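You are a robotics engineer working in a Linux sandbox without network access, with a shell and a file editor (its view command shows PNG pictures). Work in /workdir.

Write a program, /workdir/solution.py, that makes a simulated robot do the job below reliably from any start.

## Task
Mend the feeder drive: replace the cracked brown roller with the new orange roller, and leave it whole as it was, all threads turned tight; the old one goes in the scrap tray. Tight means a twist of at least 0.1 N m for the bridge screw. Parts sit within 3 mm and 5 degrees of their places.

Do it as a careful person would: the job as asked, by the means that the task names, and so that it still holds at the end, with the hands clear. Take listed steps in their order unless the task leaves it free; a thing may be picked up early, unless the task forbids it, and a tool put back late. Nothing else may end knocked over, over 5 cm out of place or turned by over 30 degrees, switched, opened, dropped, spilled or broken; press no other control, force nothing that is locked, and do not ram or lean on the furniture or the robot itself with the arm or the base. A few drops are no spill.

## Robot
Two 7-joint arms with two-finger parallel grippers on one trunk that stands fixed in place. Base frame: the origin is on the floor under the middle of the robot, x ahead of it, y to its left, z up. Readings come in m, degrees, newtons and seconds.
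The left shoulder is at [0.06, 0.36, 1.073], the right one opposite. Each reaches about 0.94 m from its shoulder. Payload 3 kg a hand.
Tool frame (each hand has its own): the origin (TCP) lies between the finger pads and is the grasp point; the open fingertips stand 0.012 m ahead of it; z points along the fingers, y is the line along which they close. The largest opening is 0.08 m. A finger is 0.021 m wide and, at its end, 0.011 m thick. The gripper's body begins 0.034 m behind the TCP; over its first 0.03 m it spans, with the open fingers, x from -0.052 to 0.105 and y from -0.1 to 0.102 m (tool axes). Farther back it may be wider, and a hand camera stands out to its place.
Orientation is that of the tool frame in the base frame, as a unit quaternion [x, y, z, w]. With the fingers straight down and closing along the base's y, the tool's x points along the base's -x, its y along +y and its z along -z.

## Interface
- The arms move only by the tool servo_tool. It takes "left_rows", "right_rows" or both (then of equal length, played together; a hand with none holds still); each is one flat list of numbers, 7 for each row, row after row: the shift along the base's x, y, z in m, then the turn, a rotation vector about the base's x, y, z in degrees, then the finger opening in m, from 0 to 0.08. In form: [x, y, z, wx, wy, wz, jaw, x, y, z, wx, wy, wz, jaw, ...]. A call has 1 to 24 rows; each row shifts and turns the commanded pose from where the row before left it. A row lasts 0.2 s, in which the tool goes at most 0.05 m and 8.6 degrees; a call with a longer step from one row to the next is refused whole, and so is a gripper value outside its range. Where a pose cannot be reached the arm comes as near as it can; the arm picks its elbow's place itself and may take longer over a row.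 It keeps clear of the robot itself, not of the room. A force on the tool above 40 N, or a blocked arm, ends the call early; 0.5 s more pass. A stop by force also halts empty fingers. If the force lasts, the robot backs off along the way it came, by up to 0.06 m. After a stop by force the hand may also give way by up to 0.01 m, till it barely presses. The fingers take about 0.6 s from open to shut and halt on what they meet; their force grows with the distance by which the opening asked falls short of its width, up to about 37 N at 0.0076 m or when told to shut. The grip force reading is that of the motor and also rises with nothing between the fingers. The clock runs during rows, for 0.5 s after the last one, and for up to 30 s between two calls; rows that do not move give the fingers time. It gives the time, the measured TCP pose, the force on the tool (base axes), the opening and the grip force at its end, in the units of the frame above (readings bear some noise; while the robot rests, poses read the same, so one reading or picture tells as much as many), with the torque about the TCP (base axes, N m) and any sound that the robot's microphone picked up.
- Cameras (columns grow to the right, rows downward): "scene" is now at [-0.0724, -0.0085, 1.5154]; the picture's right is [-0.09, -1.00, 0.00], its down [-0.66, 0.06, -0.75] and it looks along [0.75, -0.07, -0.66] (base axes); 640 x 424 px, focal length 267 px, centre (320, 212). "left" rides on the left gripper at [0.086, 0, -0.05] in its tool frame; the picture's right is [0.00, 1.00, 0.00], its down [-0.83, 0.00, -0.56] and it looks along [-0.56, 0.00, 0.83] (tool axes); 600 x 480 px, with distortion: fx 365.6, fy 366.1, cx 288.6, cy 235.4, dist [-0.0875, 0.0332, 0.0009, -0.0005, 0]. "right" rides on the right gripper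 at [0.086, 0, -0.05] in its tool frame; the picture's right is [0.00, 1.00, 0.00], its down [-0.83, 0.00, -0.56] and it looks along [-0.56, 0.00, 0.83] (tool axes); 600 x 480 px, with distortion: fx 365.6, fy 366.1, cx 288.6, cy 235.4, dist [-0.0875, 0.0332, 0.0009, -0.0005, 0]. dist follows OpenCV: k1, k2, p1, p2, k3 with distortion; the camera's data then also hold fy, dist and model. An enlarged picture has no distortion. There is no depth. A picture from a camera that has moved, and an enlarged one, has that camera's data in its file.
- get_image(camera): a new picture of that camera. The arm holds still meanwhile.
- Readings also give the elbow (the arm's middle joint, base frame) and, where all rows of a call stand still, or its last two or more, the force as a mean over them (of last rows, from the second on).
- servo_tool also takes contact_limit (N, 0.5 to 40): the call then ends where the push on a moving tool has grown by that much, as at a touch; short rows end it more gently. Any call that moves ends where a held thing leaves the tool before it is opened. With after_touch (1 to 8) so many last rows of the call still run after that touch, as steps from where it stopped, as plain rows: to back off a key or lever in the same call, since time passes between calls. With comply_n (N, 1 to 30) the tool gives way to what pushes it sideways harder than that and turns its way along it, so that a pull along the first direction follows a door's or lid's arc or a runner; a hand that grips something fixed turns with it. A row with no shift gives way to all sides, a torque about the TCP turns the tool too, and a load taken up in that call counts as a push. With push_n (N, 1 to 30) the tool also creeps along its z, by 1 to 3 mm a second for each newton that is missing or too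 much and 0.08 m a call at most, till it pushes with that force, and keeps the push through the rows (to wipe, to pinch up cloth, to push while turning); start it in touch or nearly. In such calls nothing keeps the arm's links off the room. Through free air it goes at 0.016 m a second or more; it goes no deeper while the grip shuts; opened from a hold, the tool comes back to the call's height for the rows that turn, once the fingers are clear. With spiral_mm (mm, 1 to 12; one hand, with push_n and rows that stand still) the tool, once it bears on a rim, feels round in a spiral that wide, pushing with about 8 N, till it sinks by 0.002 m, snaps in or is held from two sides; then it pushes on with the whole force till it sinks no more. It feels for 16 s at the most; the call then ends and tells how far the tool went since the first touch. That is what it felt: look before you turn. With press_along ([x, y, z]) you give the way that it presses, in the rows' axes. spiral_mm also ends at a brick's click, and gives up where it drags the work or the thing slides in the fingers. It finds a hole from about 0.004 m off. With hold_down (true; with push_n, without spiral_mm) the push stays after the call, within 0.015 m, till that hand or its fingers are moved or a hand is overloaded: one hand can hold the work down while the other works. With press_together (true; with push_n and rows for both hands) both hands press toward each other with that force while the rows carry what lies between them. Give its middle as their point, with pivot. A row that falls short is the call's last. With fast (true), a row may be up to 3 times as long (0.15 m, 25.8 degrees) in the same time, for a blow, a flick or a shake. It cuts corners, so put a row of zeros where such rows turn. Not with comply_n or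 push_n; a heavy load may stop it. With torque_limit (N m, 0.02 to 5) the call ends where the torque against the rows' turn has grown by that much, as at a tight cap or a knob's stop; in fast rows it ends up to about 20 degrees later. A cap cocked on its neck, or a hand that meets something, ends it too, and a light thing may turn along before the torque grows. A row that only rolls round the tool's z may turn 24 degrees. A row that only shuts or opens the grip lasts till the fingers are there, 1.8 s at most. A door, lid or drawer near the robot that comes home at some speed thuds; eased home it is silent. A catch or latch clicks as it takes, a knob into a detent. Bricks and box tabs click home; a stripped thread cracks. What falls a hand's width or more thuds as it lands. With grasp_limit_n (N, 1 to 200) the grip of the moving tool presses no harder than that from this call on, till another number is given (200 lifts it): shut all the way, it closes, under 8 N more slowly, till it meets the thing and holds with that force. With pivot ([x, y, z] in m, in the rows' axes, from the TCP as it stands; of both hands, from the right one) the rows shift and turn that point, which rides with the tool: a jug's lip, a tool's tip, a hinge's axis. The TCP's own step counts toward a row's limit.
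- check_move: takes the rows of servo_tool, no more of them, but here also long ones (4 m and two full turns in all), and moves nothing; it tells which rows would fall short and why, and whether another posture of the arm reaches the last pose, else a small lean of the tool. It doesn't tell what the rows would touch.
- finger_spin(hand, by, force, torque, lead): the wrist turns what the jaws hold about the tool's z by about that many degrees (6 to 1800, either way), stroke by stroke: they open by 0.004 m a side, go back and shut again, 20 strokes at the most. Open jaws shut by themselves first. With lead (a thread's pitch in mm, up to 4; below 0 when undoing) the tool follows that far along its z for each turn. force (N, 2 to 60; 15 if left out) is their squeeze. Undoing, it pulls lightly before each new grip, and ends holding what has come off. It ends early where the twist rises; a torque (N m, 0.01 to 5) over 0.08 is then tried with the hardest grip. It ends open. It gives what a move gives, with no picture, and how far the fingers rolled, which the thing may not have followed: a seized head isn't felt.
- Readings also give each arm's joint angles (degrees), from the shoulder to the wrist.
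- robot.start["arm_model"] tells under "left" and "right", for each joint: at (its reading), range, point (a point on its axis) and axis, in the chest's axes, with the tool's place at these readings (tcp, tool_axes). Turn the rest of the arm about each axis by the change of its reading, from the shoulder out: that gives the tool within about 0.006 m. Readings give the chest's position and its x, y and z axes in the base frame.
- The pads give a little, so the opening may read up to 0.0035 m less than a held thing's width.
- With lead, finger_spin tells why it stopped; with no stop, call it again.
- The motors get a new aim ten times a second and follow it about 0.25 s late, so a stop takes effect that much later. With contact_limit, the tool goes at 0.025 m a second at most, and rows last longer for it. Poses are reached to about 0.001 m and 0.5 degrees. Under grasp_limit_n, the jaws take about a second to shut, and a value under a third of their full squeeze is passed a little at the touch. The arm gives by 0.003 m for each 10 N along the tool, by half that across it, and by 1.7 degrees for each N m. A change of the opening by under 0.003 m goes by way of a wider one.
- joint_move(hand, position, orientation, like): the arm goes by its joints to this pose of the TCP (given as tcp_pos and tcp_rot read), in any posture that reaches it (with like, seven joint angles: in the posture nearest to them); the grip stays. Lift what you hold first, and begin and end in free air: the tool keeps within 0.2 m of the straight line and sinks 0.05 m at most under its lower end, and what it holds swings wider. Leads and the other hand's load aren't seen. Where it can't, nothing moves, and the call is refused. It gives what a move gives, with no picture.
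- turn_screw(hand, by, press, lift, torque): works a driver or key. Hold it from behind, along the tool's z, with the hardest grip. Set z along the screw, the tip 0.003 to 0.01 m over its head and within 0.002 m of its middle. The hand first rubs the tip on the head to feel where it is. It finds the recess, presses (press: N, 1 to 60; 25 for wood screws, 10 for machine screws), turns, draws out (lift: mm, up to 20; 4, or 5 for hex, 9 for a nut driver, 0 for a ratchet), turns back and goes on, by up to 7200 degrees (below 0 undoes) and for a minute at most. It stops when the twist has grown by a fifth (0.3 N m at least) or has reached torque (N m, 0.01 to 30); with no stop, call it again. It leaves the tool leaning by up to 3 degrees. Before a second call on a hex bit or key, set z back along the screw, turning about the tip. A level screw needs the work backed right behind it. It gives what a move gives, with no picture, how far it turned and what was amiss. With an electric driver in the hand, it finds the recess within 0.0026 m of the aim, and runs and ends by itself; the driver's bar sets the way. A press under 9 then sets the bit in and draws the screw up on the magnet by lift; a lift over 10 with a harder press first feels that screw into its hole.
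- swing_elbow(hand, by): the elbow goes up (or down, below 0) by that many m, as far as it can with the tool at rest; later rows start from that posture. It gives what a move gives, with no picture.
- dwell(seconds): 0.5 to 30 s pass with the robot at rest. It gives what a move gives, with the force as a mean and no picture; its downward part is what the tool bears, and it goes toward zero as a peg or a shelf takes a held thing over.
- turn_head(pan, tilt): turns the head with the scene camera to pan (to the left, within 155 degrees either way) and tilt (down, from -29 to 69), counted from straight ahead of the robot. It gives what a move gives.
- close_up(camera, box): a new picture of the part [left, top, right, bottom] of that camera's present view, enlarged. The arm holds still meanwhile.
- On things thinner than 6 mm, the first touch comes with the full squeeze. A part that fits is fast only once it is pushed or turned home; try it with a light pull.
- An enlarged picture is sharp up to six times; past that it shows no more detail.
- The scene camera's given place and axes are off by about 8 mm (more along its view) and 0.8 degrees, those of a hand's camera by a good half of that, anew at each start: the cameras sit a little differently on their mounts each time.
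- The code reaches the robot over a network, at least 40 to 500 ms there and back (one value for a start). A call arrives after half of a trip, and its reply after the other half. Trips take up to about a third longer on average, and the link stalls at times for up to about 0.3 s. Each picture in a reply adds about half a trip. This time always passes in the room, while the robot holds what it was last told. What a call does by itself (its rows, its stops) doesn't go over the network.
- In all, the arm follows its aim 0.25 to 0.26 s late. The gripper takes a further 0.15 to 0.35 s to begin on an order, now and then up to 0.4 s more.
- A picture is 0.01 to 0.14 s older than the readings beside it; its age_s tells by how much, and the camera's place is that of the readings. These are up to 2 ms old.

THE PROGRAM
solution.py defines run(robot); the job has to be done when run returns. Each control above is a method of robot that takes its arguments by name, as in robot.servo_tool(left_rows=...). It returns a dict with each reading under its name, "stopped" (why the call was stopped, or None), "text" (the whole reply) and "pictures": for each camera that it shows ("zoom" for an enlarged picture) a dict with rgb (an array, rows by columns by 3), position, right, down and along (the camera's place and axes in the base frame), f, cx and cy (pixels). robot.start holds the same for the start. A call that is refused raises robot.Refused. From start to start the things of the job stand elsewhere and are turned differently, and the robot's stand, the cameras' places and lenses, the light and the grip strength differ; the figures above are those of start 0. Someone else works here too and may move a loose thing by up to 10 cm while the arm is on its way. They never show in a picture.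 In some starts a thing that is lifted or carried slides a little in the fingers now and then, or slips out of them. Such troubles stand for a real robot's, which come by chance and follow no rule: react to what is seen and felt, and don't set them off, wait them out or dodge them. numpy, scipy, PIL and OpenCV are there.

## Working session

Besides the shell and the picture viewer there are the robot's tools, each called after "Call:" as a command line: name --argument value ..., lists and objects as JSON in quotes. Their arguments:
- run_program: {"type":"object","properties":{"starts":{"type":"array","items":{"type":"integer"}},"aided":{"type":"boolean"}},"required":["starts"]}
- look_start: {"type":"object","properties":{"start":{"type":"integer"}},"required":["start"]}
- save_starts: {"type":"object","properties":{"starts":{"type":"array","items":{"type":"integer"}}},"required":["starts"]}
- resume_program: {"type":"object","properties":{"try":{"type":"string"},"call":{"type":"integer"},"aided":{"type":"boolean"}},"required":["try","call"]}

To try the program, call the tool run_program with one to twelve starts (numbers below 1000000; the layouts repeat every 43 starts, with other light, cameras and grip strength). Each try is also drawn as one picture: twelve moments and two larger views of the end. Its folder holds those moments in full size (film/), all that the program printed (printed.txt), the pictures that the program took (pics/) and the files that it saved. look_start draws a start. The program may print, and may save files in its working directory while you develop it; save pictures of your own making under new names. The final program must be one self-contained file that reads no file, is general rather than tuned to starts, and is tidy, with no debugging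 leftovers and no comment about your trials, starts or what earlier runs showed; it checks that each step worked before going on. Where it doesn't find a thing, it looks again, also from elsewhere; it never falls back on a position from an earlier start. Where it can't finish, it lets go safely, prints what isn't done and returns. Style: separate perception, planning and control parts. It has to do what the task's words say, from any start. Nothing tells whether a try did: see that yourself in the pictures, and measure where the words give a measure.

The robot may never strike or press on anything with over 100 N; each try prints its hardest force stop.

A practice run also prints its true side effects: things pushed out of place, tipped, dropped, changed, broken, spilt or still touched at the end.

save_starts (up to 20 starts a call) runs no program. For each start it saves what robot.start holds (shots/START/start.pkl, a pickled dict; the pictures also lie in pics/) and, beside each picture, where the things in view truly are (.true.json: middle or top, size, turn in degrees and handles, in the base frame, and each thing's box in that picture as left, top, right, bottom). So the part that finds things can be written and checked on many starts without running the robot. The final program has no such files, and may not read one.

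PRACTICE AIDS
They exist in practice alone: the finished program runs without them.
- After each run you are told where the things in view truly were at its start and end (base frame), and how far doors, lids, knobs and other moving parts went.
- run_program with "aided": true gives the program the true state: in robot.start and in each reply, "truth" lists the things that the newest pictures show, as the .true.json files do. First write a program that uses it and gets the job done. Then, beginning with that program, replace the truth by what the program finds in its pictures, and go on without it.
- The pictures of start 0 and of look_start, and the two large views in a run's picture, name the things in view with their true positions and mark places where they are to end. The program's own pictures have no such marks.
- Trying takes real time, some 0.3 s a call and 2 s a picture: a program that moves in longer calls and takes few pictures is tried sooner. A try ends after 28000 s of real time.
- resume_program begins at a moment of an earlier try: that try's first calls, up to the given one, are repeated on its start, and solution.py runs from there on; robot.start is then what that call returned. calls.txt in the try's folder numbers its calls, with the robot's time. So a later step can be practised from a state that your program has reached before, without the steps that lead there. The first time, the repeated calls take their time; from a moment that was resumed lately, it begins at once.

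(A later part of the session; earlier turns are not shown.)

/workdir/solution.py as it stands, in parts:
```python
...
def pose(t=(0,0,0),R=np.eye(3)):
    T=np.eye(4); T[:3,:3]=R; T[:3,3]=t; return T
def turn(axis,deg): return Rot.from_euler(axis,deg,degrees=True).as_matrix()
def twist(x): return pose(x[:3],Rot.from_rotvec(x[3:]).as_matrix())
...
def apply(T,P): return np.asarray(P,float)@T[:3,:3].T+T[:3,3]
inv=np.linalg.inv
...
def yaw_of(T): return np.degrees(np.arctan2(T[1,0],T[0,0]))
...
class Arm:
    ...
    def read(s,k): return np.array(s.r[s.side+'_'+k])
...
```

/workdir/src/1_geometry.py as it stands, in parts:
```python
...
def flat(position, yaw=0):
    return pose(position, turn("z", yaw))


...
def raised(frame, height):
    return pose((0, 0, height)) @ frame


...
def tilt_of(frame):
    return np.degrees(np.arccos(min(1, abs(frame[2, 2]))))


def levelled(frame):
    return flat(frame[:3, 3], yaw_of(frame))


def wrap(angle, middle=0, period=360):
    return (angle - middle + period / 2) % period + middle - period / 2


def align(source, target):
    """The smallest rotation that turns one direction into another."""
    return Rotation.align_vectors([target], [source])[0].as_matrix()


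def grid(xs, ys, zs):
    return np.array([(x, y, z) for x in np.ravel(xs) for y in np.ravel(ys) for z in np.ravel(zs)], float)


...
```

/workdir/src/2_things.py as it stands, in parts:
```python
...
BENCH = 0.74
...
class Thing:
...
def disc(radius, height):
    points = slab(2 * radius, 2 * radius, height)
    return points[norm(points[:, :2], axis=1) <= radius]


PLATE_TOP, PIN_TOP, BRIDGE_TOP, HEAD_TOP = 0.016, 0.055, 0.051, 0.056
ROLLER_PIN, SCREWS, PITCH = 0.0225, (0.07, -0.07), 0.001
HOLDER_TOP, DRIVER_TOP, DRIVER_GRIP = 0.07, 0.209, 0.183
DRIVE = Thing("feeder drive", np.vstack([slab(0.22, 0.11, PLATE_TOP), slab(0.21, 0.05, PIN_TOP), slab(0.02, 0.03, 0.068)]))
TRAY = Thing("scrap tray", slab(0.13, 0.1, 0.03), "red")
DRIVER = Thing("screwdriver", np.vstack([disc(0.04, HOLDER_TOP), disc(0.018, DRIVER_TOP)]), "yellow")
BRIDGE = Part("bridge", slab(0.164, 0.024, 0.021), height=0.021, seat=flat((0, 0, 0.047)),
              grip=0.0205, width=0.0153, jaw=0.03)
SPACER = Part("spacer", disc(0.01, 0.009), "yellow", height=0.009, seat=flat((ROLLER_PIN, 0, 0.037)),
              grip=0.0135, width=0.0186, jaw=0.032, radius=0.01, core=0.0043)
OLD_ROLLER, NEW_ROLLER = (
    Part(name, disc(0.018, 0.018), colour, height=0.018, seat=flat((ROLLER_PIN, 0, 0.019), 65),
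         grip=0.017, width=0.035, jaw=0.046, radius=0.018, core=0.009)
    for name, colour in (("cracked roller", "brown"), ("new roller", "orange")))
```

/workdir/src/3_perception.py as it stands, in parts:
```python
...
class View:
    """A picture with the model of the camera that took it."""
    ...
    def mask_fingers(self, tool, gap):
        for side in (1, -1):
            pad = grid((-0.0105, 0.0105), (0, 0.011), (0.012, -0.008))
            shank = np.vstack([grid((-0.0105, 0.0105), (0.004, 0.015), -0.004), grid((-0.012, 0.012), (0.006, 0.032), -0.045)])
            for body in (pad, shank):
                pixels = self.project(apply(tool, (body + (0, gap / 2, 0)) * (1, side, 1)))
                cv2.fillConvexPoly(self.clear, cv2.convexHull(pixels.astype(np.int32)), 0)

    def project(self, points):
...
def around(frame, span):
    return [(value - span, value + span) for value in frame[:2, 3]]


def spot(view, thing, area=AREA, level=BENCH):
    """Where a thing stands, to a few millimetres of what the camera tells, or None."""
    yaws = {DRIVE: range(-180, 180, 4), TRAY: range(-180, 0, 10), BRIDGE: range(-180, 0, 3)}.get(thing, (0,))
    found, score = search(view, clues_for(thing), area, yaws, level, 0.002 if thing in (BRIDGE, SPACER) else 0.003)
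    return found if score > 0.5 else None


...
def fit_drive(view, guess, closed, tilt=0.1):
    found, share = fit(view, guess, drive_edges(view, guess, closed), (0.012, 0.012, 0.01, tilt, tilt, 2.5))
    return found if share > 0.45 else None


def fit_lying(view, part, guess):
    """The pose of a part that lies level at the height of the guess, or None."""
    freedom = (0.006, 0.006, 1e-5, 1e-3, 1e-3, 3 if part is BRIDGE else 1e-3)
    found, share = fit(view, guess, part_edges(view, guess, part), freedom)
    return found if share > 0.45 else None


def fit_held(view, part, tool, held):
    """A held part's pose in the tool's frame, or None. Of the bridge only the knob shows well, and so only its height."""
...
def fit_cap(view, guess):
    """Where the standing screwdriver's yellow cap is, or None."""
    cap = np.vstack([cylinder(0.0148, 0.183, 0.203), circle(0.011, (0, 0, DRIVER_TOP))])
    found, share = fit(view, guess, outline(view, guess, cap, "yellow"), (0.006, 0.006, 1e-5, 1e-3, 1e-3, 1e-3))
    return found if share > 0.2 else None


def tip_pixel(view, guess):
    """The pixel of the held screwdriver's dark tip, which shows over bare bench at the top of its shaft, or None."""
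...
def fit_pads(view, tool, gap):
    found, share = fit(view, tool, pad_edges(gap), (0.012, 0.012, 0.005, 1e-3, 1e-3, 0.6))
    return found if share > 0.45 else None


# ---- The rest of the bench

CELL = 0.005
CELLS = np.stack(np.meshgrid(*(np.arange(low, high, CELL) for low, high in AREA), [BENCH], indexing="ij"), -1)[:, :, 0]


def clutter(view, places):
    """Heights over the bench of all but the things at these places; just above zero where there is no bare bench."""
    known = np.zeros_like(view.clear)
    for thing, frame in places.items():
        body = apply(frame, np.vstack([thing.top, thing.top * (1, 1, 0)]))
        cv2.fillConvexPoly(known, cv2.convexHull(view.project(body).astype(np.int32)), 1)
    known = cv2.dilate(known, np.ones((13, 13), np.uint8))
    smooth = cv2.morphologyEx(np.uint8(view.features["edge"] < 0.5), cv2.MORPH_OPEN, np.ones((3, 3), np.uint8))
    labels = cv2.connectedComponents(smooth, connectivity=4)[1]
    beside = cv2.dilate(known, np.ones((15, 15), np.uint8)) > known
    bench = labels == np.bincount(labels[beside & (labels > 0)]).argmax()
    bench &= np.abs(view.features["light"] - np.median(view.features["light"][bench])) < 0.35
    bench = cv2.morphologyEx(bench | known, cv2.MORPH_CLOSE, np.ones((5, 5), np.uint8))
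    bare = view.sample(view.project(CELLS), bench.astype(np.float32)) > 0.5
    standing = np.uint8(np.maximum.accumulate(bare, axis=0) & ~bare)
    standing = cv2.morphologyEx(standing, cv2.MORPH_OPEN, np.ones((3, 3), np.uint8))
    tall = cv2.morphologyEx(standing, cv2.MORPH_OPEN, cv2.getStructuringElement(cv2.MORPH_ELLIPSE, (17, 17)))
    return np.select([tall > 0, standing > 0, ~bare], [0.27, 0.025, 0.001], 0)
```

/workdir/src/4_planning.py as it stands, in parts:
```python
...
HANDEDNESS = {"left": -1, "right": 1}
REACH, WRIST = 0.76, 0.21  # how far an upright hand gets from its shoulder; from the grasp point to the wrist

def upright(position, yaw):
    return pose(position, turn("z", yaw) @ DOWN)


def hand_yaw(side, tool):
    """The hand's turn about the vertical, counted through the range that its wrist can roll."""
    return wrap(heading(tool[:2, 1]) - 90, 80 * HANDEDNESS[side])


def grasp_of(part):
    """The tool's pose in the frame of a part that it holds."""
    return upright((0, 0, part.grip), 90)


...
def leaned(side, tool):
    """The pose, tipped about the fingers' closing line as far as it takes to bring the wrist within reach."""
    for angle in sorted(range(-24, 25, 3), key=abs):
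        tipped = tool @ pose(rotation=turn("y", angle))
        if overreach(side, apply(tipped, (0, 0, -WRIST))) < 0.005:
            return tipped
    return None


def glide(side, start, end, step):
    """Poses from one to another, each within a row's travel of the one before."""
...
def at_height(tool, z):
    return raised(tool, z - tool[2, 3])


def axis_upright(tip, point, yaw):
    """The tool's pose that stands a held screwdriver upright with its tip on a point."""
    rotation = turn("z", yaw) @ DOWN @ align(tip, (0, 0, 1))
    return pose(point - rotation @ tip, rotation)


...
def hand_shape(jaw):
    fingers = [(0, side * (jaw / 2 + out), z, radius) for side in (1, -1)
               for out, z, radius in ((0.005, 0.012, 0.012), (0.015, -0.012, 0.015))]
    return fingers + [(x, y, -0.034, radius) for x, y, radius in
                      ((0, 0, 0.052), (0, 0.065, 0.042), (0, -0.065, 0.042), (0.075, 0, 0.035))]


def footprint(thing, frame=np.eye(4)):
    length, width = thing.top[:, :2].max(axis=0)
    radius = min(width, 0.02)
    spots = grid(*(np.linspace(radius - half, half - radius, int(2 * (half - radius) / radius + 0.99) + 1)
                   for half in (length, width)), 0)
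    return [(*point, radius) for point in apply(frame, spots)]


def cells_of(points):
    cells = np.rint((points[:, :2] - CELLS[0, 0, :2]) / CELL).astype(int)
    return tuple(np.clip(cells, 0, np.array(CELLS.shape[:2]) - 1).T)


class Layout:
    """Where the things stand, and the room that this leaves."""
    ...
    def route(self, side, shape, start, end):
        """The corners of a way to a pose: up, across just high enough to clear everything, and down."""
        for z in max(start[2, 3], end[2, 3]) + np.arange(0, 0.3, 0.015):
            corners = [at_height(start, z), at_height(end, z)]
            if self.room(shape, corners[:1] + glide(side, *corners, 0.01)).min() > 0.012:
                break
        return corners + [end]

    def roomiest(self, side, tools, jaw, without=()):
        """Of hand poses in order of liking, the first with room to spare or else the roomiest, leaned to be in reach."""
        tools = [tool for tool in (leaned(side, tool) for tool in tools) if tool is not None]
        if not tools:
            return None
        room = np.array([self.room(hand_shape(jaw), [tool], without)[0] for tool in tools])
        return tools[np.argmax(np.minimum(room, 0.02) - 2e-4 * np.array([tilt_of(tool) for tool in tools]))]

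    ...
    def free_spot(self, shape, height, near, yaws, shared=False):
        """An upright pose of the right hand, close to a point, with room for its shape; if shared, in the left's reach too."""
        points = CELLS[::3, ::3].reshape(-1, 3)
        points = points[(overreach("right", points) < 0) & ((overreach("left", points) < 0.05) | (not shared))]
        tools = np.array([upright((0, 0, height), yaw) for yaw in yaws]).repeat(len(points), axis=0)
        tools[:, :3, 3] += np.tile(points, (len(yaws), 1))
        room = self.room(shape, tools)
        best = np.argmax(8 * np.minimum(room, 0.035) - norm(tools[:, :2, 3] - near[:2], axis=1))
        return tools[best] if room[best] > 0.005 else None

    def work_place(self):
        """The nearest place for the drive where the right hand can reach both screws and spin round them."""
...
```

```bash
cd /workdir && python3 - <<'EOF'
s=open('src/4_planning.py').read()
s=s.replace("REACH, WRIST = 0.76, 0.21  # how far an upright hand gets from its shoulder; from the grasp point to the wrist","REACH = 0.76  # from the shoulder, for an upright hand with some bend left in the arm\nWRIST = 0.21  # from the grasp point back to the wrist")
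s=s.replace("(0, 0, -WRIST))) < 0.005:","(0, 0, -WRIST))) < 0.023:")
s=s.replace('''        best = np.argmax(8 * np.minimum(room, 0.035) - norm(tools[:, :2, 3] - near[:2], axis=1))
''','''        inland = distance_transform_edt(self.clutter != NO_BENCH, sampling=CELL)[cells_of(tools[:, :3, 3])]
        best = np.argmax(8 * np.minimum(room, 0.035) + 3 * np.minimum(inland, 0.08) - norm(tools[:, :2, 3] - near[:2], axis=1))
''')
open('src/4_planning.py','w').write(s)
s=open('src/3_perception.py').read()
s=s.replace("CELL = 0.005\n","CELL, NO_BENCH, LOW, TALL = 0.005, 0.001, 0.025, 0.27\n").replace("[0.27, 0.025, 0.001]","[TALL, LOW, NO_BENCH]")
s=s.replace('''    """Heights over the bench of all but the things at these places; just above zero where there is no bare bench."""
    known = np.zeros_like(view.clear)
    for thing, frame in places.items():
        body = apply(frame, np.vstack([thing.top, thing.top * (1, 1, 0)]))
        cv2.fillConvexPoly(known, cv2.convexHull(view.project(body).astype(np.int32)), 1)
    known = cv2.dilate(known, np.ones((13, 13), np.uint8))
''','''    """For each cell the height of whatever stands there, apart from the things at these places."""
    known = cv2.dilate(silhouettes(view, places), np.ones((13, 13), np.uint8))
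''').replace('''def clutter(view, places):''','''def silhouettes(view, places):
    mask = np.zeros_like(view.clear)
    for thing, frame in places.items():
        body = apply(frame, np.vstack([thing.top, thing.top * (1, 1, 0)]))
        cv2.fillConvexPoly(mask, cv2.convexHull(view.project(body).astype(np.int32)), 1)
    return mask


def clutter(view, places):''')
s=s.replace('''# ---- The rest of the bench
''','''def find_drive(view, guess, closed, tilt=0.1):
    found = fit_drive(view, guess, closed, tilt)
    if found is None:
        guess = spot(view, DRIVE, around(guess, 0.13))
        found = None if guess is None else fit_drive(view, guess, closed, tilt)
    return found


def find_lying(view, part, guess):
    """A part that lies level near a guess, on the bench or at the height of the drive's plate, or None."""
    for level in (BENCH, BENCH + PLATE_TOP):
        found = spot(view, part, around(guess, 0.12), level)
        found = None if found is None else fit_lying(view, part, found)
        if found is not None:
            return found
    return None


def is_seated(view, part, drive):
    seat = drive @ part.seat
    found = fit_lying(view, part, seat, 0.25)
    return found is not None and norm(found[:3, 3] - seat[:3, 3]) < 0.002


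# ---- The rest of the bench
''')
s=s.replace("def fit_lying(view, part, guess):","def fit_lying(view, part, guess, least=0.45):").replace('''part), freedom)
    return found if share > 0.45 else None''','''part), freedom)
    return found if share > least else None''')
open('src/3_perception.py','w').write(s)
EOF
cat > src/5_control.py <<'EOF'
# ======================================================================================================================
# Control
# ======================================================================================================================

class Setback(Exception):
    """A step didn't work out. It may be tried again after a fresh look."""


def need(value, lack):
    if value is None:
        raise Setback(lack)
    return value


class Hand:
    """One arm with its gripper and its camera."""

    def __init__(self, robot, side, layout):
        self.robot, self.side, self.layout = robot, side, layout
        self.reply = robot.start
        self.aim = self.measured
        self.jaw = min(0.08, self.gap)
        self.load, self.held = None, None  # the thing in the fingers, and its pose in the tool's frame
        self.mount = inv(self.aim) @ View(robot.start["pictures"][side]).frame
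        self.register(robot.start["pictures"][side])

    # ---- Readings

    def reading(self, name):
        return np.array(self.reply[f"{self.side}_{name}"], float)

    @property
    def measured(self):
        return pose(self.reading("tcp_pos"), Rotation.from_quat(self.reading("tcp_rot")).as_matrix())

    @property
    def gap(self):
        return float(self.reading("finger_gap"))

    @property
    def height(self):
        return self.aim[2, 3] - BENCH

    @property
    def yaw(self):
        return hand_yaw(self.side, self.aim)

    @property
    def roll_range(self):
        """How far the wrist can still roll, clockwise and counter-clockwise as seen from above."""
        low, high = self.robot.start["arm_model"][self.side]["range"][6]
        return self.reading("joint angles")[6] - np.array([high - 18, low + 18])

    # ---- The camera

    def register(self, picture):
        """Sets the camera's place on the hand by where the finger pads show in a picture."""
        pads = fit_pads(View(picture, self.mount), np.eye(4), self.gap)
        if pads is not None:
            self.mount = inv(pads) @ self.mount

    def picture(self):
        self.reply = self.robot.get_image(camera=self.side)
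        self.check_load()
        self.aim = pose((self.aim[:3, 3] + self.measured[:3, 3]) / 2, self.measured[:3, :3])
        return self.reply["pictures"][self.side]

    def view_of(self, picture):
        view = View(picture, self.aim @ self.mount)
        view.mask_fingers(self.aim, self.gap)
        return view

    def look(self):
        return self.view_of(self.picture())

    def look_closely(self, point):
        middle = View(self.robot.start["pictures"][self.side], self.aim @ self.mount).project(point)
        box = np.r_[middle - (100, 80), middle + (100, 80)]
        return View(self.robot.close_up(camera=self.side, box=box.tolist())["pictures"]["zoom"], self.aim @ self.mount)

    # ---- Motion

    def play(self, rows, **options):
        """Plays rows; tells whether they ran to their end."""
        for first in range(0, len(rows), 24):
            batch = np.array(rows[first:first + 24])
            self.reply = self.robot.servo_tool(**{f"{self.side}_rows": batch.ravel().tolist()}, **options)
            for row in batch:
                self.aim = pose(self.aim[:3, 3] + row[:3], twist(row[:6])[:3, :3] @ self.aim[:3, :3])
            yielded = options.keys() & {"comply_n", "push_n"} or "out of reach" in self.reply["text"]
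            if yielded or self.reply["stopped"]:
                self.aim = self.measured
            self.check_load()
            if self.reply["stopped"]:
                return False
        return True

    def row(self, shift=(0, 0, 0), rotation=(0, 0, 0)):
        return np.r_[shift, rotation, self.jaw]

    def rows_between(self, start, end, step):
        poses = [start] + glide(self.side, start, end, step)
        return [self.row(after[:3, 3] - before[:3, 3],
                         Rotation.from_matrix(after[:3, :3] @ before[:3, :3].T).as_rotvec(degrees=True))
                for before, after in zip(poses, poses[1:])]

    def rows_to_roll(self, angle, rise=0, step=24):
        count = int(abs(angle) / step) + 1
        return [self.row((0, 0, rise / count), (0, 0, angle / count))] * count

    def arrive(self, rows, target):
        if not self.play(rows):
            raise Setback(f"the {self.side} hand was stopped on its way")
        if norm(self.measured[:3, 3] - target[:3, 3]) > 0.01:
            raise Setback(f"the {self.side} hand can't get where it should")

    def move(self, target, step=0.02, rest=1):
        self.arrive(self.rows_between(self.aim, target, step) + [self.row()] * rest, target)

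    def travel(self, target, jaw=None):
        """Goes to a pose in free air, over whatever is in the way."""
        jaw = self.jaw if jaw is None else jaw
        shape = hand_shape(max(jaw, self.gap))
        if self.load is not None:
            shape += [(*self.held[:3, 3], 0.01)] if self.load is DRIVER else footprint(self.load, self.held)
        up, across, down = self.layout.route(self.side, shape, self.aim, target)
        rows = self.rows_between(self.aim, up, 0.03) + [self.row()]
        self.jaw = jaw
        rows += self.rows_between(up, across, 0.03) + [self.row()] + self.rows_between(across, down, 0.025)
        self.arrive(rows + [self.row()] * 2, target)

    def feel(self, target, force, step=0.004, **options):
        """Goes gently toward a pose; tells whether it met something on the way."""
        return not self.play(self.rows_between(self.aim, target, step), contact_limit=force, **options)

    def roll(self, angle, rise=0):
        self.arrive(self.rows_to_roll(angle, rise), raised(self.aim, rise))

    def park(self):
        self.travel(upright((0.45, -0.45 * HANDEDNESS[self.side], 1.08), 0))

    # ---- The fingers

    def grip(self, jaw):
        self.jaw = jaw
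        self.play([self.row()] * 2)

    def pinch(self, thing, width):
        self.grip(0)
        if abs(self.gap - width) > 0.003:
            raise Setback(f"the fingers missed the {thing}")

    def release(self, jaw):
        self.load = None
        self.grip(jaw)

    def check_load(self):
        if self.load is not None and self.gap < 0.004:
            lost, self.load = self.load, None
            self.layout.places[lost] = flat((*self.aim[:2, 3], BENCH))
            raise Setback(f"the {lost.name} slipped out of the fingers")


EOF
cat > src/6_job.py <<'EOF'
# ======================================================================================================================
# The job
# ======================================================================================================================

class Job:
    """The steps. Each starts from what is known to be done, so that it can be tried again after a setback."""

    def __init__(self, robot):
        self.robot = robot
        self.layout = Layout()
        self.places = self.layout.places
        self.left, self.right = (Hand(robot, side, self.layout) for side in ("left", "right"))
        self.head_error = np.zeros(3)
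        self.head_view = None
        self.home = None  # where the drive stood before it was pulled near
        self.stack = [OLD_ROLLER, SPACER, BRIDGE]  # what is on the drive's pin
        self.threaded = set(SCREWS)
        self.tight = set()
        self.scrapped = False
        self.holster = None  # the hand's pose when it took the screwdriver
        self.hole = None

    def steps(self):
        return [("look over the bench", self.look_over_bench),
                ("bring the drive within reach", self.pull_drive_near),
                ("undo the screws and take off the bridge", self.open_drive),
                ("take off the spacer", lambda: self.take_off(SPACER)),
                ("take off the cracked roller", lambda: self.take_off(OLD_ROLLER)),
                ("put the cracked roller in the scrap tray", self.scrap_old_roller),
                ("put on the new roller", lambda: self.put_on(NEW_ROLLER)),
                ("put on the spacer", lambda: self.put_on(SPACER)),
                ("put on the bridge", lambda: self.put_on(BRIDGE)),
                ("run in the screws", self.run_in_screws),
                ("tighten the screws", self.tighten_screws),
                ("put the screwdriver back", self.return_driver),
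                ("put the drive back in its place", lambda: self.slide_drive(self.home))]

    def run(self):
        undone = []
        for name, step in self.steps():
            if undone or not self.attempt(name, step):
                undone.append(name)
        self.leave()
        print("Not done: " + "; ".join(undone) if undone else "The feeder drive is mended.")

    def attempt(self, name, step):
        for setbacks in range(5):
            try:
                if setbacks:
                    self.recover()
                step()
                return True
            except (Setback, self.robot.Refused) as setback:
                print(f"Trying to {name}: {setback}")
        return False

    def recover(self):
        for hand in (self.left, self.right):
            self.withdraw(hand)
        if self.head_view is not None:
            self.survey(list(self.places))

    def withdraw(self, hand):
        """Takes a hand up and away from the work, and lays down a part that it holds."""
        hand.aim = hand.measured
        if hand.load is None:
            hand.grip(min(0.08, max(hand.jaw, hand.gap + 0.008)))
        if hand.height < 0.3:
            hand.move(raised(hand.aim, 0.09 if hand.load is DRIVER else 0.05), 0.01)
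        if isinstance(hand.load, Part):
            self.lay_down(hand)

    def leave(self):
        for action in (lambda: self.withdraw(self.left), lambda: self.withdraw(self.right), self.return_driver,
                       self.left.park, self.right.park):
            try:
                action()
            except (Setback, self.robot.Refused) as setback:
                print(f"While leaving: {setback}")

    # ---- Finding things

    @property
    def drive(self):
        return self.places[DRIVE]

    def overviews(self):
        """Views of the bench: from the head, then from the hands held high."""
        self.left.park()
        self.right.park()
        if self.head_view is None:
            self.robot.turn_head(pan=-4, tilt=44)
            self.head_view = View(self.robot.get_image(camera="scene")["pictures"]["scene"])
        corners = self.head_view.project(grid((0.55, 1.05), (-0.55, 0.42), BENCH))
        box = np.clip([corners.min(axis=0) - 10, corners.max(axis=0) + 10], 0, self.head_view.size)
        view = View(self.robot.close_up(camera="scene", box=box.ravel().tolist())["pictures"]["zoom"])
        view.frame[:3, 3] -= self.head_error
        yield view
        for hand, y in ((self.right, -0.35), (self.right, -0.05), (self.left, 0.25)):
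            hand.travel(upright((0.55, y, 1.12), 0))
            view = hand.look()
            hand.park()
            yield view

    def survey(self, things):
        missing = list(things)
        for count, view in enumerate(self.overviews()):
            for thing in list(missing):
                found = spot(view, thing)
                if found is not None:
                    self.places[thing] = found
                    missing.remove(thing)
            if count == 0 and self.places:
                self.layout.clutter = clutter(view, self.places)
            if not missing:
                return
        raise Setback("can't see the " + " or the ".join(thing.name for thing in missing))

    def look_over_bench(self):
        self.survey([DRIVE, TRAY, DRIVER, NEW_ROLLER])
        seen = self.drive
        self.calibrate()
        error = (seen - self.drive)[:3, 3] * (1, 1, 0)
        if norm(error) < 0.045:
            self.head_error += error
        self.survey([TRAY, DRIVER, NEW_ROLLER])

    def calibrate(self):
        """Sets the right camera's tilt on the hand by the drive, which stands level, and its place by the pads."""
        hand, ups = self.right, []
        hand.travel(self.drive @ upright((0, -0.05, 0.25), 90), 0.06)
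        self.places[DRIVE] = need(spot(hand.look(), DRIVE, around(self.drive, 0.13)), "the drive isn't where it was")
        for yaw in (75, 105):
            tools = [self.drive @ upright((0, -0.042, z), yaw) for z in (0.145, 0.17, 0.2)]
            hand.travel(need(self.layout.roomiest("right", tools, hand.jaw), "the drive is out of reach"))
            picture = hand.picture()
            view = hand.view_of(picture)
            in_camera = inv(view.frame) @ need(find_drive(view, self.drive, True, 1.2), "the drive isn't where it was")
            ups.append((in_camera[:3, 2], hand.aim[2, :3]))
            up_in_camera, up_in_tool = np.mean(ups, axis=0)
            hand.mount[:3, :3] = align(hand.mount[:3, :3] @ up_in_camera, up_in_tool) @ hand.mount[:3, :3]
            hand.register(picture)
            self.places[DRIVE] = levelled(hand.aim @ hand.mount @ in_camera)

    def sight_drive(self, tool, jaw=None):
        """Takes the right hand to a pose given in the drive's frame, and from there measures where the drive is."""
        for _ in range(3):
            before = self.drive
            self.right.travel(need(leaned("right", before @ tool), "the drive is out of reach"), jaw)
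            view = self.right.look()
            self.places[DRIVE] = levelled(need(find_drive(view, before, BRIDGE in self.stack), "lost sight of the drive"))
            if norm((self.drive - before)[:3, 3]) < 0.01 and abs(yaw_of(inv(before) @ self.drive)) < 4:
                return view
        raise Setback("the drive doesn't stay put")

    # ---- Sliding the drive by the bridge's knob

    def pull_drive_near(self):
        self.home = self.drive if self.home is None else self.home
        self.slide_drive(self.layout.work_place())

    def slide_drive(self, goal):
        hand, knob = self.right, BRIDGE.seat @ grasp_of(BRIDGE)
        for _ in range(3):
            if norm((goal - self.drive)[:2, 3]) < 0.008:
                return
            self.sight_drive(raised(knob, 0.05), BRIDGE.jaw)
            shift = pose((goal - self.drive)[:3, 3] * (1, 1, 0))
            ends = [need(leaned("right", tool), "the drive is out of reach")
                    for tool in (self.drive @ knob, shift @ self.drive @ knob)]
            tool = pose(ends[0][:3, 3], max(ends, key=tilt_of)[:3, :3])
            hand.move(raised(tool, 0.025))
            if hand.feel(tool, 5):
                raise Setback("something is in the way of the knob")
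            hand.pinch("knob", BRIDGE.width)
            hand.feel(shift @ hand.aim, 25)
            self.places[DRIVE] = pose(hand.aim[:3, 3] - tool[:3, 3]) @ self.drive
            hand.grip(BRIDGE.jaw)
            self.sight_drive(raised(knob, 0.05))
        raise Setback("the drive won't slide")

    # ---- Turning the screws with the fingers

    STROKE, AROUND_HEAD = 290, 0.019

    def straddle_screw(self, u, end):
        """Puts the open fingers round a screw's head, just over the bridge, with the wrist at one end of its range."""
        hand = self.right
        self.sight_drive(upright((0, 0, 0.115), 90), self.AROUND_HEAD)
        hand.move(upright(apply(self.drive, (u, 0, 0.085)), hand.yaw))
        hand.roll(hand.roll_range[0] + end * self.STROKE)
        hand.move(raised(hand.aim, -0.01), rest=0)
        touched = hand.feel(raised(hand.aim, -0.017), 3, 0.0015)
        if not touched or hand.aim[2, 3] - self.drive[2, 3] > BRIDGE_TOP + 0.016:
            raise Setback("the fingers don't get round the screw")
        hand.move(raised(hand.aim, 0.0017), rest=0)

    def screw_holds(self):
        """Pulls lightly at the screw in the fingers."""
        hand = self.right
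        hand.play([hand.row()] * 3)
        resting = hand.reading("wrist_force")[2]
        hand.move(raised(hand.aim, 0.002), rest=4)
        pull = resting - hand.reading("wrist_force")[2]
        hand.move(raised(hand.aim, -0.002), rest=0)
        return pull > 2.5

    def leave_screw(self):
        hand = self.right
        hand.move(raised(hand.aim, 0.03), rest=0)
        hand.roll(hand_yaw("right", self.drive @ upright((0, 0, 0), 90)) - hand.yaw)

    def undo_screw(self, u):
        hand, lead = self.right, PITCH * self.STROKE / 360
        self.straddle_screw(u, 0)
        for strokes in range(1, 9):
            hand.pinch("screw", 0.0095)
            hand.roll(self.STROKE, lead)
            if strokes >= 5 and not self.screw_holds():
                self.threaded.discard(u)
            hand.grip(self.AROUND_HEAD)
            if u not in self.threaded:
                return self.leave_screw()
            hand.roll(-self.STROKE, -lead)
        raise Setback("a screw doesn't come out")

    def run_in_screws(self):
        hand, lead = self.right, PITCH * self.STROKE / 360
        for u in SCREWS:
            if u in self.threaded:
                continue
            self.straddle_screw(u, 1)
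            hand.move(raised(hand.aim, lead), rest=0)
            start = hand.aim
            for strokes in range(1, 7):
                hand.pinch("screw", 0.0095)
                seated = not hand.play(hand.rows_to_roll(-self.STROKE, -lead), torque_limit=0.15)
                if (seated or strokes == 6) and self.screw_holds():
                    self.threaded.add(u)
                hand.grip(self.AROUND_HEAD)
                if u in self.threaded:
                    break
                hand.roll(hand_yaw("right", start) - hand.yaw, start[2, 3] - hand.aim[2, 3])
            else:
                raise Setback("a screw doesn't take its thread")
            self.leave_screw()

    # ---- Moving the parts

    def open_drive(self):
        for u in SCREWS:
            if u in self.threaded:
                self.undo_screw(u)
        self.take_off(BRIDGE)

    def take_off(self, part):
        hand, grasp = self.right, part.seat @ grasp_of(part)
        if part in self.stack:
            self.sight_drive(at_height(grasp, 0.115 if part is BRIDGE else 0.09), part.jaw)
            hand.move(raised(self.drive @ grasp, 0.03), rest=0)
            if hand.feel(self.drive @ grasp, 6):
                raise Setback(f"something is in the way of the {part.name}")
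            hand.pinch(part.name, part.width)
            if hand.feel(raised(hand.aim, 0.004), 7):
                self.threaded |= set(SCREWS) if part is BRIDGE else set()
                raise Setback(f"the {part.name} doesn't lift")
            hand.load, hand.held = part, inv(grasp_of(part))
            self.stack.remove(part)
            hand.feel(at_height(hand.aim, BENCH + PIN_TOP + part.grip + 0.014), 10)
            self.lay_down(hand)

    def lay_down(self, hand):
        """Lays the held part on a free spot; the cracked roller where the left hand can take it over."""
        part, grasp = hand.load, grasp_of(hand.load)
        shared = part is OLD_ROLLER
        near = self.drive[:3, 3] - (0, 0 if shared else 0.2, 0)
        shape = hand_shape(part.jaw + 0.01) + footprint(part, inv(grasp))
        spot_tool = need(self.layout.free_spot(shape, part.grip, near, (0, 30, -30, 60, 90), shared), "no room on the bench")
        place = spot_tool @ inv(grasp)
        tool = place @ inv(hand.held)
        hand.travel(raised(tool, 0.025))
        hand.feel(raised(tool, -0.004), 5, 0.003)
        hand.release(part.jaw)
        self.places[part] = place
        hand.move(raised(hand.aim, 0.04), rest=0)

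    def pick_up(self, hand, part):
        jaw = part.jaw + 0.01
        for _ in range(3):
            before = self.places[part]
            tool = need(self.layout.grasp(hand.side, part, part.grip, jaw), f"the {part.name} is out of reach")
            hand.travel(raised(tool, 0.05), jaw)
            place = self.places[part] = need(find_lying(hand.look(), part, before), f"the {part.name} isn't where it was")
            turned = wrap(yaw_of(place) - yaw_of(before), period=180) if part is BRIDGE else 0
            if norm((place - before)[:3, 3]) < 0.012 and abs(turned) < 8:
                break
        else:
            raise Setback(f"the {part.name} doesn't stay put")
        tool = pose(apply(place, (0, 0, part.grip)), turn("z", turned) @ tool[:3, :3])
        hand.move(raised(tool, 0.025), rest=0)
        if hand.feel(tool, 6):
            raise Setback(f"something is in the way of the {part.name}")
        hand.pinch(part.name, part.width)
        hand.load, hand.held = part, inv(hand.aim) @ flat(self.places.pop(part)[:3, 3], hand.yaw - 90)
        hand.move(raised(hand.aim, 0.02), 0.01, rest=0)

    def put_on(self, part):
        hand = self.right
        self.pick_up(hand, part)
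        if tilt_of(hand.held) > 4:
            self.lay_down(hand)
            self.pick_up(hand, part)
        over_pin = PIN_TOP - part.seat[2, 3]
        view = self.sight_drive(raised(part.seat, over_pin + 0.022 if part is BRIDGE else over_pin + 0.012) @ inv(hand.held))
        hand.held = need(fit_held(view, part, hand.aim, hand.held), f"the {part.name} has shifted in the fingers")
        if tilt_of(hand.held) > 8:
            raise Setback(f"the {part.name} has tipped in the fingers")
        seated = self.drive @ part.seat @ inv(hand.held)
        hand.move(raised(seated, over_pin + 0.004), 0.01)
        hand.feel(raised(seated, -0.004), 10, 0.003, comply_n=3)
        if hand.aim[2, 3] - seated[2, 3] > 0.003:
            hand.play([hand.row()] * 2, push_n=10, spiral_mm=4)
        if hand.aim[2, 3] - seated[2, 3] > 0.003:
            raise Setback(f"the {part.name} doesn't go on its pin")
        hand.release(part.jaw)
        self.stack.append(part)
        hand.move(raised(hand.aim, 0.04), 0.01, rest=0)

    def scrap_old_roller(self):
        hand = self.left
        self.right.park()
        self.pick_up(hand, OLD_ROLLER)
        for height in (0.12, 0.05):
            tool = need(self.layout.grasp("left", TRAY, height, OLD_ROLLER.jaw), "the tray is out of reach")
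            hand.travel(tool)
            if height > 0.1:
                self.places[TRAY] = need(spot(hand.look(), TRAY, around(self.places[TRAY], 0.13)), "the tray isn't where it was")
        hand.feel(at_height(tool, BENCH + OLD_ROLLER.grip), 4)
        hand.release(OLD_ROLLER.jaw)
        hand.travel(raised(tool, 0.05))
        found = spot(hand.look(), OLD_ROLLER, around(self.places[TRAY], 0.04), BENCH + 0.003)
        hand.park()
        if found is None:
            self.places[OLD_ROLLER] = self.places[TRAY]
            raise Setback("the cracked roller isn't in the tray")

    # ---- The screwdriver

    def take_driver(self):
        hand = self.right
        for _ in range(2):
            tool = need(self.layout.grasp("right", DRIVER, DRIVER_GRIP, 0.06), "the screwdriver is out of reach")
            hand.travel(raised(tool, 0.06), 0.06)
            view = hand.look()
            guess = need(spot(view, DRIVER, around(self.places[DRIVER], 0.04)), "the screwdriver isn't where it was")
            before, self.places[DRIVER] = self.places[DRIVER], need(fit_cap(view, guess), "can't make out the screwdriver")
            if norm((self.places[DRIVER] - before)[:3, 3]) < 0.01:
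                break
        tool[:3, 3] = apply(self.places[DRIVER], (0, 0, DRIVER_GRIP))
        hand.move(raised(tool, 0.045), rest=0)
        if hand.feel(tool, 6):
            raise Setback("something is in the way of the screwdriver")
        hand.pinch(DRIVER.name, 0.0295)
        self.holster = hand.aim
        self.places[HOLDER] = self.places.pop(DRIVER)
        hand.load, hand.held = DRIVER, pose((0, 0, DRIVER_GRIP - 0.003))
        hand.feel(raised(hand.aim, 0.09), 15, comply_n=3)

    def measure_tip(self):
        """Finds the tip in the tool's frame: its direction from the camera, its depth by a touch on the bare bench."""
        hand = self.right
        length = hand.held[2, 3]
        bare = [(x, 0, length, 0.012) for x in (0, -0.02, -0.04)] + hand_shape(0.03)
        tool = need(self.layout.free_spot(bare, length, hand.aim[:3, 3], (0,)), "no room on the bench")
        hand.travel(raised(tool, 0.015))
        guess = apply(hand.aim, hand.held[:3, 3])
        view = hand.look_closely(guess)
        ray = hand.aim[:3, :3].T @ view.ray(need(tip_pixel(view, guess), "can't see the screwdriver's tip"))
        if not hand.feel(raised(tool, -0.008), 3, 0.002):
            raise Setback("the screwdriver's tip doesn't reach the bench")
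        camera = hand.mount[:3, 3]
        hand.held = pose(camera + ray * (hand.height - camera[2]) / ray[2])
        if self.hole is None:
            self.hole = apply(self.holster, hand.held[:3, 3] * (DRIVER_GRIP - HOLDER_TOP) / hand.height)
        hand.move(raised(hand.aim, 0.02), rest=0)

    def tighten_screws(self):
        if self.right.load is not DRIVER:
            self.take_driver()
        self.measure_tip()
        for u in SCREWS:
            if u not in self.tight:
                self.tighten(u)
                self.tight.add(u)

    def tighten(self, u):
        hand, tip = self.right, self.right.held[:3, 3]
        for _ in range(4):
            self.sight_drive(axis_upright(tip, (u, 0, 0.075), 90 + 20))
            over = apply(self.drive, (u, 0, HEAD_TOP + 0.008))
            hand.move(axis_upright(tip, over, 130))
            hand.move(raised(hand.aim, -0.005), rest=2)
            hand.play([hand.row()] * 6, push_n=10)
            free = hand.play(hand.rows_to_roll(-184, step=8), push_n=10, torque_limit=0.25)
            torque, depth = hand.reading("moment")[2], apply(inv(self.drive) @ hand.aim, tip)[2]
            hand.move(raised(hand.aim, 0.02), 0.01, rest=0)
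            if not free and torque > 0.15 and depth < BRIDGE_TOP + 0.002:
                return
        raise Setback("a screw doesn't get tight")

    def return_driver(self):
        hand = self.right
        if hand.load is not DRIVER:
            return
        tip, yaw = hand.held[:3, 3], hand_yaw("right", self.holster)
        hand.travel(axis_upright(tip, self.hole + (0, 0, 0.02), yaw))
        bottom = axis_upright(tip, (*self.hole[:2], BENCH - 0.002), yaw)
        hand.feel(bottom, 8, comply_n=2)
        if hand.aim[2, 3] - bottom[2, 3] > 0.04:
            hand.play([hand.row()] * 2, push_n=8, spiral_mm=8)
        if hand.aim[2, 3] - bottom[2, 3] > 0.015:
            raise Setback("the screwdriver doesn't go into its holder")
        hand.release(0.06)
        self.places[DRIVER] = self.places.pop(HOLDER)
        hand.move(raised(hand.aim, 0.06), rest=0)


def run(robot):
    Job(robot).run()
EOF
python3 - <<'EOF'
s=open('/workdir/src/2_things.py').read()
s=s.replace('''DRIVER = Thing("screwdriver", np.vstack([disc(0.04, HOLDER_TOP), disc(0.018, DRIVER_TOP)]), "yellow")''','''HOLDER = Thing("holder", disc(0.04, HOLDER_TOP))
DRIVER = Thing("screwdriver", np.vstack([HOLDER.top, disc(0.018, DRIVER_TOP)]), "yellow")''')
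open('/workdir/src/2_things.py','w').write(s)
EOF
cat > dev/debug.py <<'EOF'


# ---- development only
import pickle, sys, traceback
np.set_printoptions(precision=4, suppress=True, linewidth=170)
_LOG = open('log.txt', 'w')
_print = print
def log(*a):
    _LOG.write(' '.join(str(x) for x in a) + '\n'); _LOG.flush()
def print(*a):
    log('!!!', *a); _print(*a)
def _who():
    return '.'.join([f.name for f in traceback.extract_stack()[:-2] if f.name in vars(Job) or f.name in ('travel','feel','grip','roll','move')][2:])
_state = {'n': 0, 'truth': {}, 'job': None}
def _truth(r):
    for t in r.get('truth') or []:
        if 'centre' in t: _state['truth'].setdefault(t['name'], []); 
    return '; '.join('%s %s %s/%s' % (t['name'].split()[-1][:6] + t['name'][0], np.round(np.array(t['centre']) * 1e3).astype(int).tolist(), t.get('yaw'), t.get('tilt')) for t in r.get('truth') or [] if 'centre' in t and not any(k in t['name'] for k in ('leaflet', 'sprocket', 'radio')))
class _Spy:
    def __init__(s, robot): s._r = robot; s.start = robot.start; s.Refused = robot.Refused
    def __getattr__(s, name):
        def call(**k):
            r = getattr(s._r, name)(**k); _state['n'] += 1
            side = 'left' if 'left_rows' in k or k.get('camera') == 'left' else 'right'
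            extra = [l for l in r['text'].split('\n') if not l.startswith(('left_', 'right_', 'chest', 'head', 't:', 'left joints', 'right joints', 'truth', 'stops so far', 'picture'))]
            if name == 'servo_tool':
                M = pose(r[side + '_tcp_pos'], Rotation.from_quat(r[side + '_tcp_rot']).as_matrix())
                log(_state['n'], side[0], _who(), 't%.0f' % r['t'], np.round(M[:3, 3] * 1e3, 1), 'y%.0f/%.1f' % (hand_yaw(side, M), tilt_of(M)), 'F', r[side + '_wrist_force'], 'Mz', r[side + '_moment'][2], 'g', r[side + '_finger_gap'], ' | '.join(extra).replace("; the commanded pose now lies on the row's line, as far along as the tool got", '').replace('the force on the tool changed by as much as was asked', 'touch'))
                if 'push_n' in k or 'torque_limit' in k: log('      T:', _truth(r))
            else:
                log(_state['n'], name, k.get('camera'), _who(), 't%.0f' % r['t']); log('      T:', _truth(r))
                j = _state['job']
                if j and k.get('camera') in ('left', 'right'):
                    h = getattr(j, side); _state.setdefault('meta', {})[_state['n']] = dict(aim=h.aim.copy(), mount=h.mount.copy(), gap=r[side + '_finger_gap'], tcp=r[side + '_tcp_pos'], rot=r[side + '_tcp_rot'], who=_who(), held=h.held, load=h.load and h.load.name, places={t.name: f for t, f in j.places.items()}, stack=[p.name for p in j.stack], truth=r.get('truth'))
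                    pickle.dump(_state['meta'], open('meta.pkl', 'wb'))
            return r
        return call
_fit, _search = fit, search
def fit(view, guess, edges, freedom):
    T, q = _fit(view, guess, edges, freedom); log('      fit', sys._getframe(1).f_code.co_name, np.round(T[:3, 3] * 1e3, 1), 'y%.1f/%.1f q%.2f' % (yaw_of(T), tilt_of(T), q), 'd', np.round((inv(guess) @ T)[:3, 3] * 1e3, 1)); return T, q
def search(view, clues, *a, **k):
    T, q = _search(view, clues, *a, **k); log('      search', clues[0][0], np.round(T[:3, 3] * 1e3), 'y%.0f q%.2f' % (yaw_of(T), q)); return T, q
_THINGS = {t.name: t for t in globals().values() if isinstance(t, Thing)}
class _P(pickle.Pickler):
    def persistent_id(s, o): return o.name if isinstance(o, Thing) else '#robot' if isinstance(o, _Spy) else None
class _U(pickle.Unpickler):
    def persistent_load(s, k): return _state['robot'] if k == '#robot' else _THINGS[k]
    def find_class(s, m, n): return globals()[n] if n in ('Job', 'Hand', 'Layout', 'View') else super().find_class(m, n)
_attempt = Job.attempt
def attempt(self, name, step):
    log('=====', _state['n'], name); return _attempt(self, name, step)
Job.attempt = attempt
def run(robot):
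    _state['robot'] = robot = _Spy(robot); _state['job'] = job = Job(robot); job.run()
EOF
cat > dev/b.sh <<'EOF'
#!/bin/bash
cd /workdir; cat src/[1-6]_*.py > solution.py; [ "$1" = final ] || cat dev/debug.py $1 >> solution.py; python3 -m py_compile solution.py && wc -l solution.py
EOF
chmod +x dev/b.sh; dev/b.sh; python3 -m pyflakes solution.py 2>&1 | head
```

```text
1310 solution.py
python3.13: No module named pyflakes
```

Call:
run_program --starts '[5]' --aided true

```text
start 5: the program crashed; ended at 10 s after 4 calls; force stops 0; side effects: none; picture: runs/031_start5/film.png
truly, at the start (base frame, m): feeder drive base middle [0.647, 0.029, 0.767], turned -78.0 degrees; tape sprocket middle [0.642, 0.051, 0.772], turned -78.0 degrees; new orange roller middle [0.718, -0.181, 0.749], turned -25.0 degrees; brass spacer middle [0.651, 0.007, 0.781], turned -78.0 degrees; steel bridge middle [0.647, 0.029, 0.797], turned -78.0 degrees; bridge screw middle [0.632, 0.097, 0.789], turned -78.0 degrees; bridge screw middle [0.661, -0.04, 0.789], turned -78.0 degrees; cracked brown roller middle [0.651, 0.007, 0.768], turned -78.0 degrees; scrap top [0.8, 0.25, 0.744], turned -90.0 degrees; scrap tray middle [0.8, 0.25, 0.755], turned -90.0 degrees; cross screwdriver middle [0.782, -0.306, 0.846], turned -107.0 degrees
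truly, at the end (base frame, m): feeder drive base middle [0.647, 0.029, 0.767], turned -78.0 degrees; tape sprocket middle [0.642, 0.051, 0.772], turned -78.0 degrees; new orange roller middle [0.718, -0.181, 0.749], turned -25.0 degrees; steel bridge middle [0.647, 0.029, 0.797], turned -78.0 degrees; bridge screw middle [0.632, 0.097, 0.789], turned -78.0 degrees; bridge screw middle [0.661, -0.04, 0.789], turned -78.0 degrees; cracked brown roller middle [0.651, 0.007, 0.768], turned -78.0 degrees; scrap top [0.8, 0.25, 0.744], turned -90.0 degrees; cross screwdriver middle [0.782, -0.306, 0.846], turned -107.0 degrees
Traceback (most recent call last):
  File "solution.py", line 1310, in run
    _state['robot'] = robot = _Spy(robot); _state['job'] = job = Job(robot); job.run()
                                                                             ~~~~~~~^^
  File "solution.py", line 868, in run
    if undone or not self.attempt(name, step):
                     ~~~~~~~~~~~~^^^^^^^^^^^^
  File "solution.py", line 1307, in attempt
    log('=====', _state['n'], name); return _attempt(self, name, step)
                                            ~~~~~~~~^^^^^^^^^^^^^^^^^^
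  File "solution.py", line 878, in attempt
    step()
    ~~~~^^
  File "solution.py", line 947, in look_over_bench
    self.survey([DRIVE, TRAY, DRIVER, NEW_ROLLER])
    ~~~~~~~~~~~^^^^^^^^^^^^^^^^^^^^^^^^^^^^^^^^^^^
  File "solution.py", line 934, in survey
    for count, view in enumerate(self.overviews()):
                       ~~~~~~~~~^^^^^^^^^^^^^^^^^^
  File "solution.py", line 920, in overviews
    self.head_view = View(self.robot.get_image(camera="scene")["pictures"]["scene"])
                          ~~~~~~~~~~~~~~~~~~~~^^^^^^^^^^^^^^^^
  File "solution.py", line 1287, in call
    log(_state['n'], name, k.get('camera'), _who(), 't%.0f' % r['t']); log('      T:', _truth(r))
                                                              ~^^^^^
KeyError: 't'
```

```bash
cd /workdir; d=$(ls -d runs/* | tail -1); tail -20 $d/printed.txt; grep -v " T:" $d/log.txt | cut -c1-200 | head -150
```

```text
                     ~~~~~~~~~~~~^^^^^^^^^^^^
  File "solution.py", line 1307, in attempt
    log('=====', _state['n'], name); return _attempt(self, name, step)
                                            ~~~~~~~~^^^^^^^^^^^^^^^^^^
  File "solution.py", line 878, in attempt
    step()
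    ~~~~^^
  File "solution.py", line 947, in look_over_bench
    self.survey([DRIVE, TRAY, DRIVER, NEW_ROLLER])
    ~~~~~~~~~~~^^^^^^^^^^^^^^^^^^^^^^^^^^^^^^^^^^^
  File "solution.py", line 934, in survey
    for count, view in enumerate(self.overviews()):
                       ~~~~~~~~~^^^^^^^^^^^^^^^^^^
  File "solution.py", line 920, in overviews
    self.head_view = View(self.robot.get_image(camera="scene")["pictures"]["scene"])
                          ~~~~~~~~~~~~~~~~~~~~^^^^^^^^^^^^^^^^
  File "solution.py", line 1287, in call
    log(_state['n'], name, k.get('camera'), _who(), 't%.0f' % r['t']); log('      T:', _truth(r))
                                                              ~^^^^^
KeyError: 't'
      fit fit_pads [ 6.9 -6.2  0.8] y0.1/0.0 q0.41 d [ 6.9 -6.2  0.8]
      fit fit_pads [-7.6 -9.8 -1.3] y0.1/0.0 q0.50 d [-7.6 -9.8 -1.3]
===== 0 look over the bench
1 l attempt.attempt.look_over_bench.survey.overviews.travel t4 [ 448.6  449.8 1079.5] y0/0.1 F [-0.4, 0.2, 0.5] Mz 0.03 g 0.0799 
2 r attempt.attempt.look_over_bench.survey.overviews.travel t8 [ 450.6 -448.5 1079.9] y0/0.0 F [-0.2, -0.9, -0.4] Mz 0.0 g 0.0798 
3 turn_head None attempt.attempt.look_over_bench.survey.overviews t9
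```

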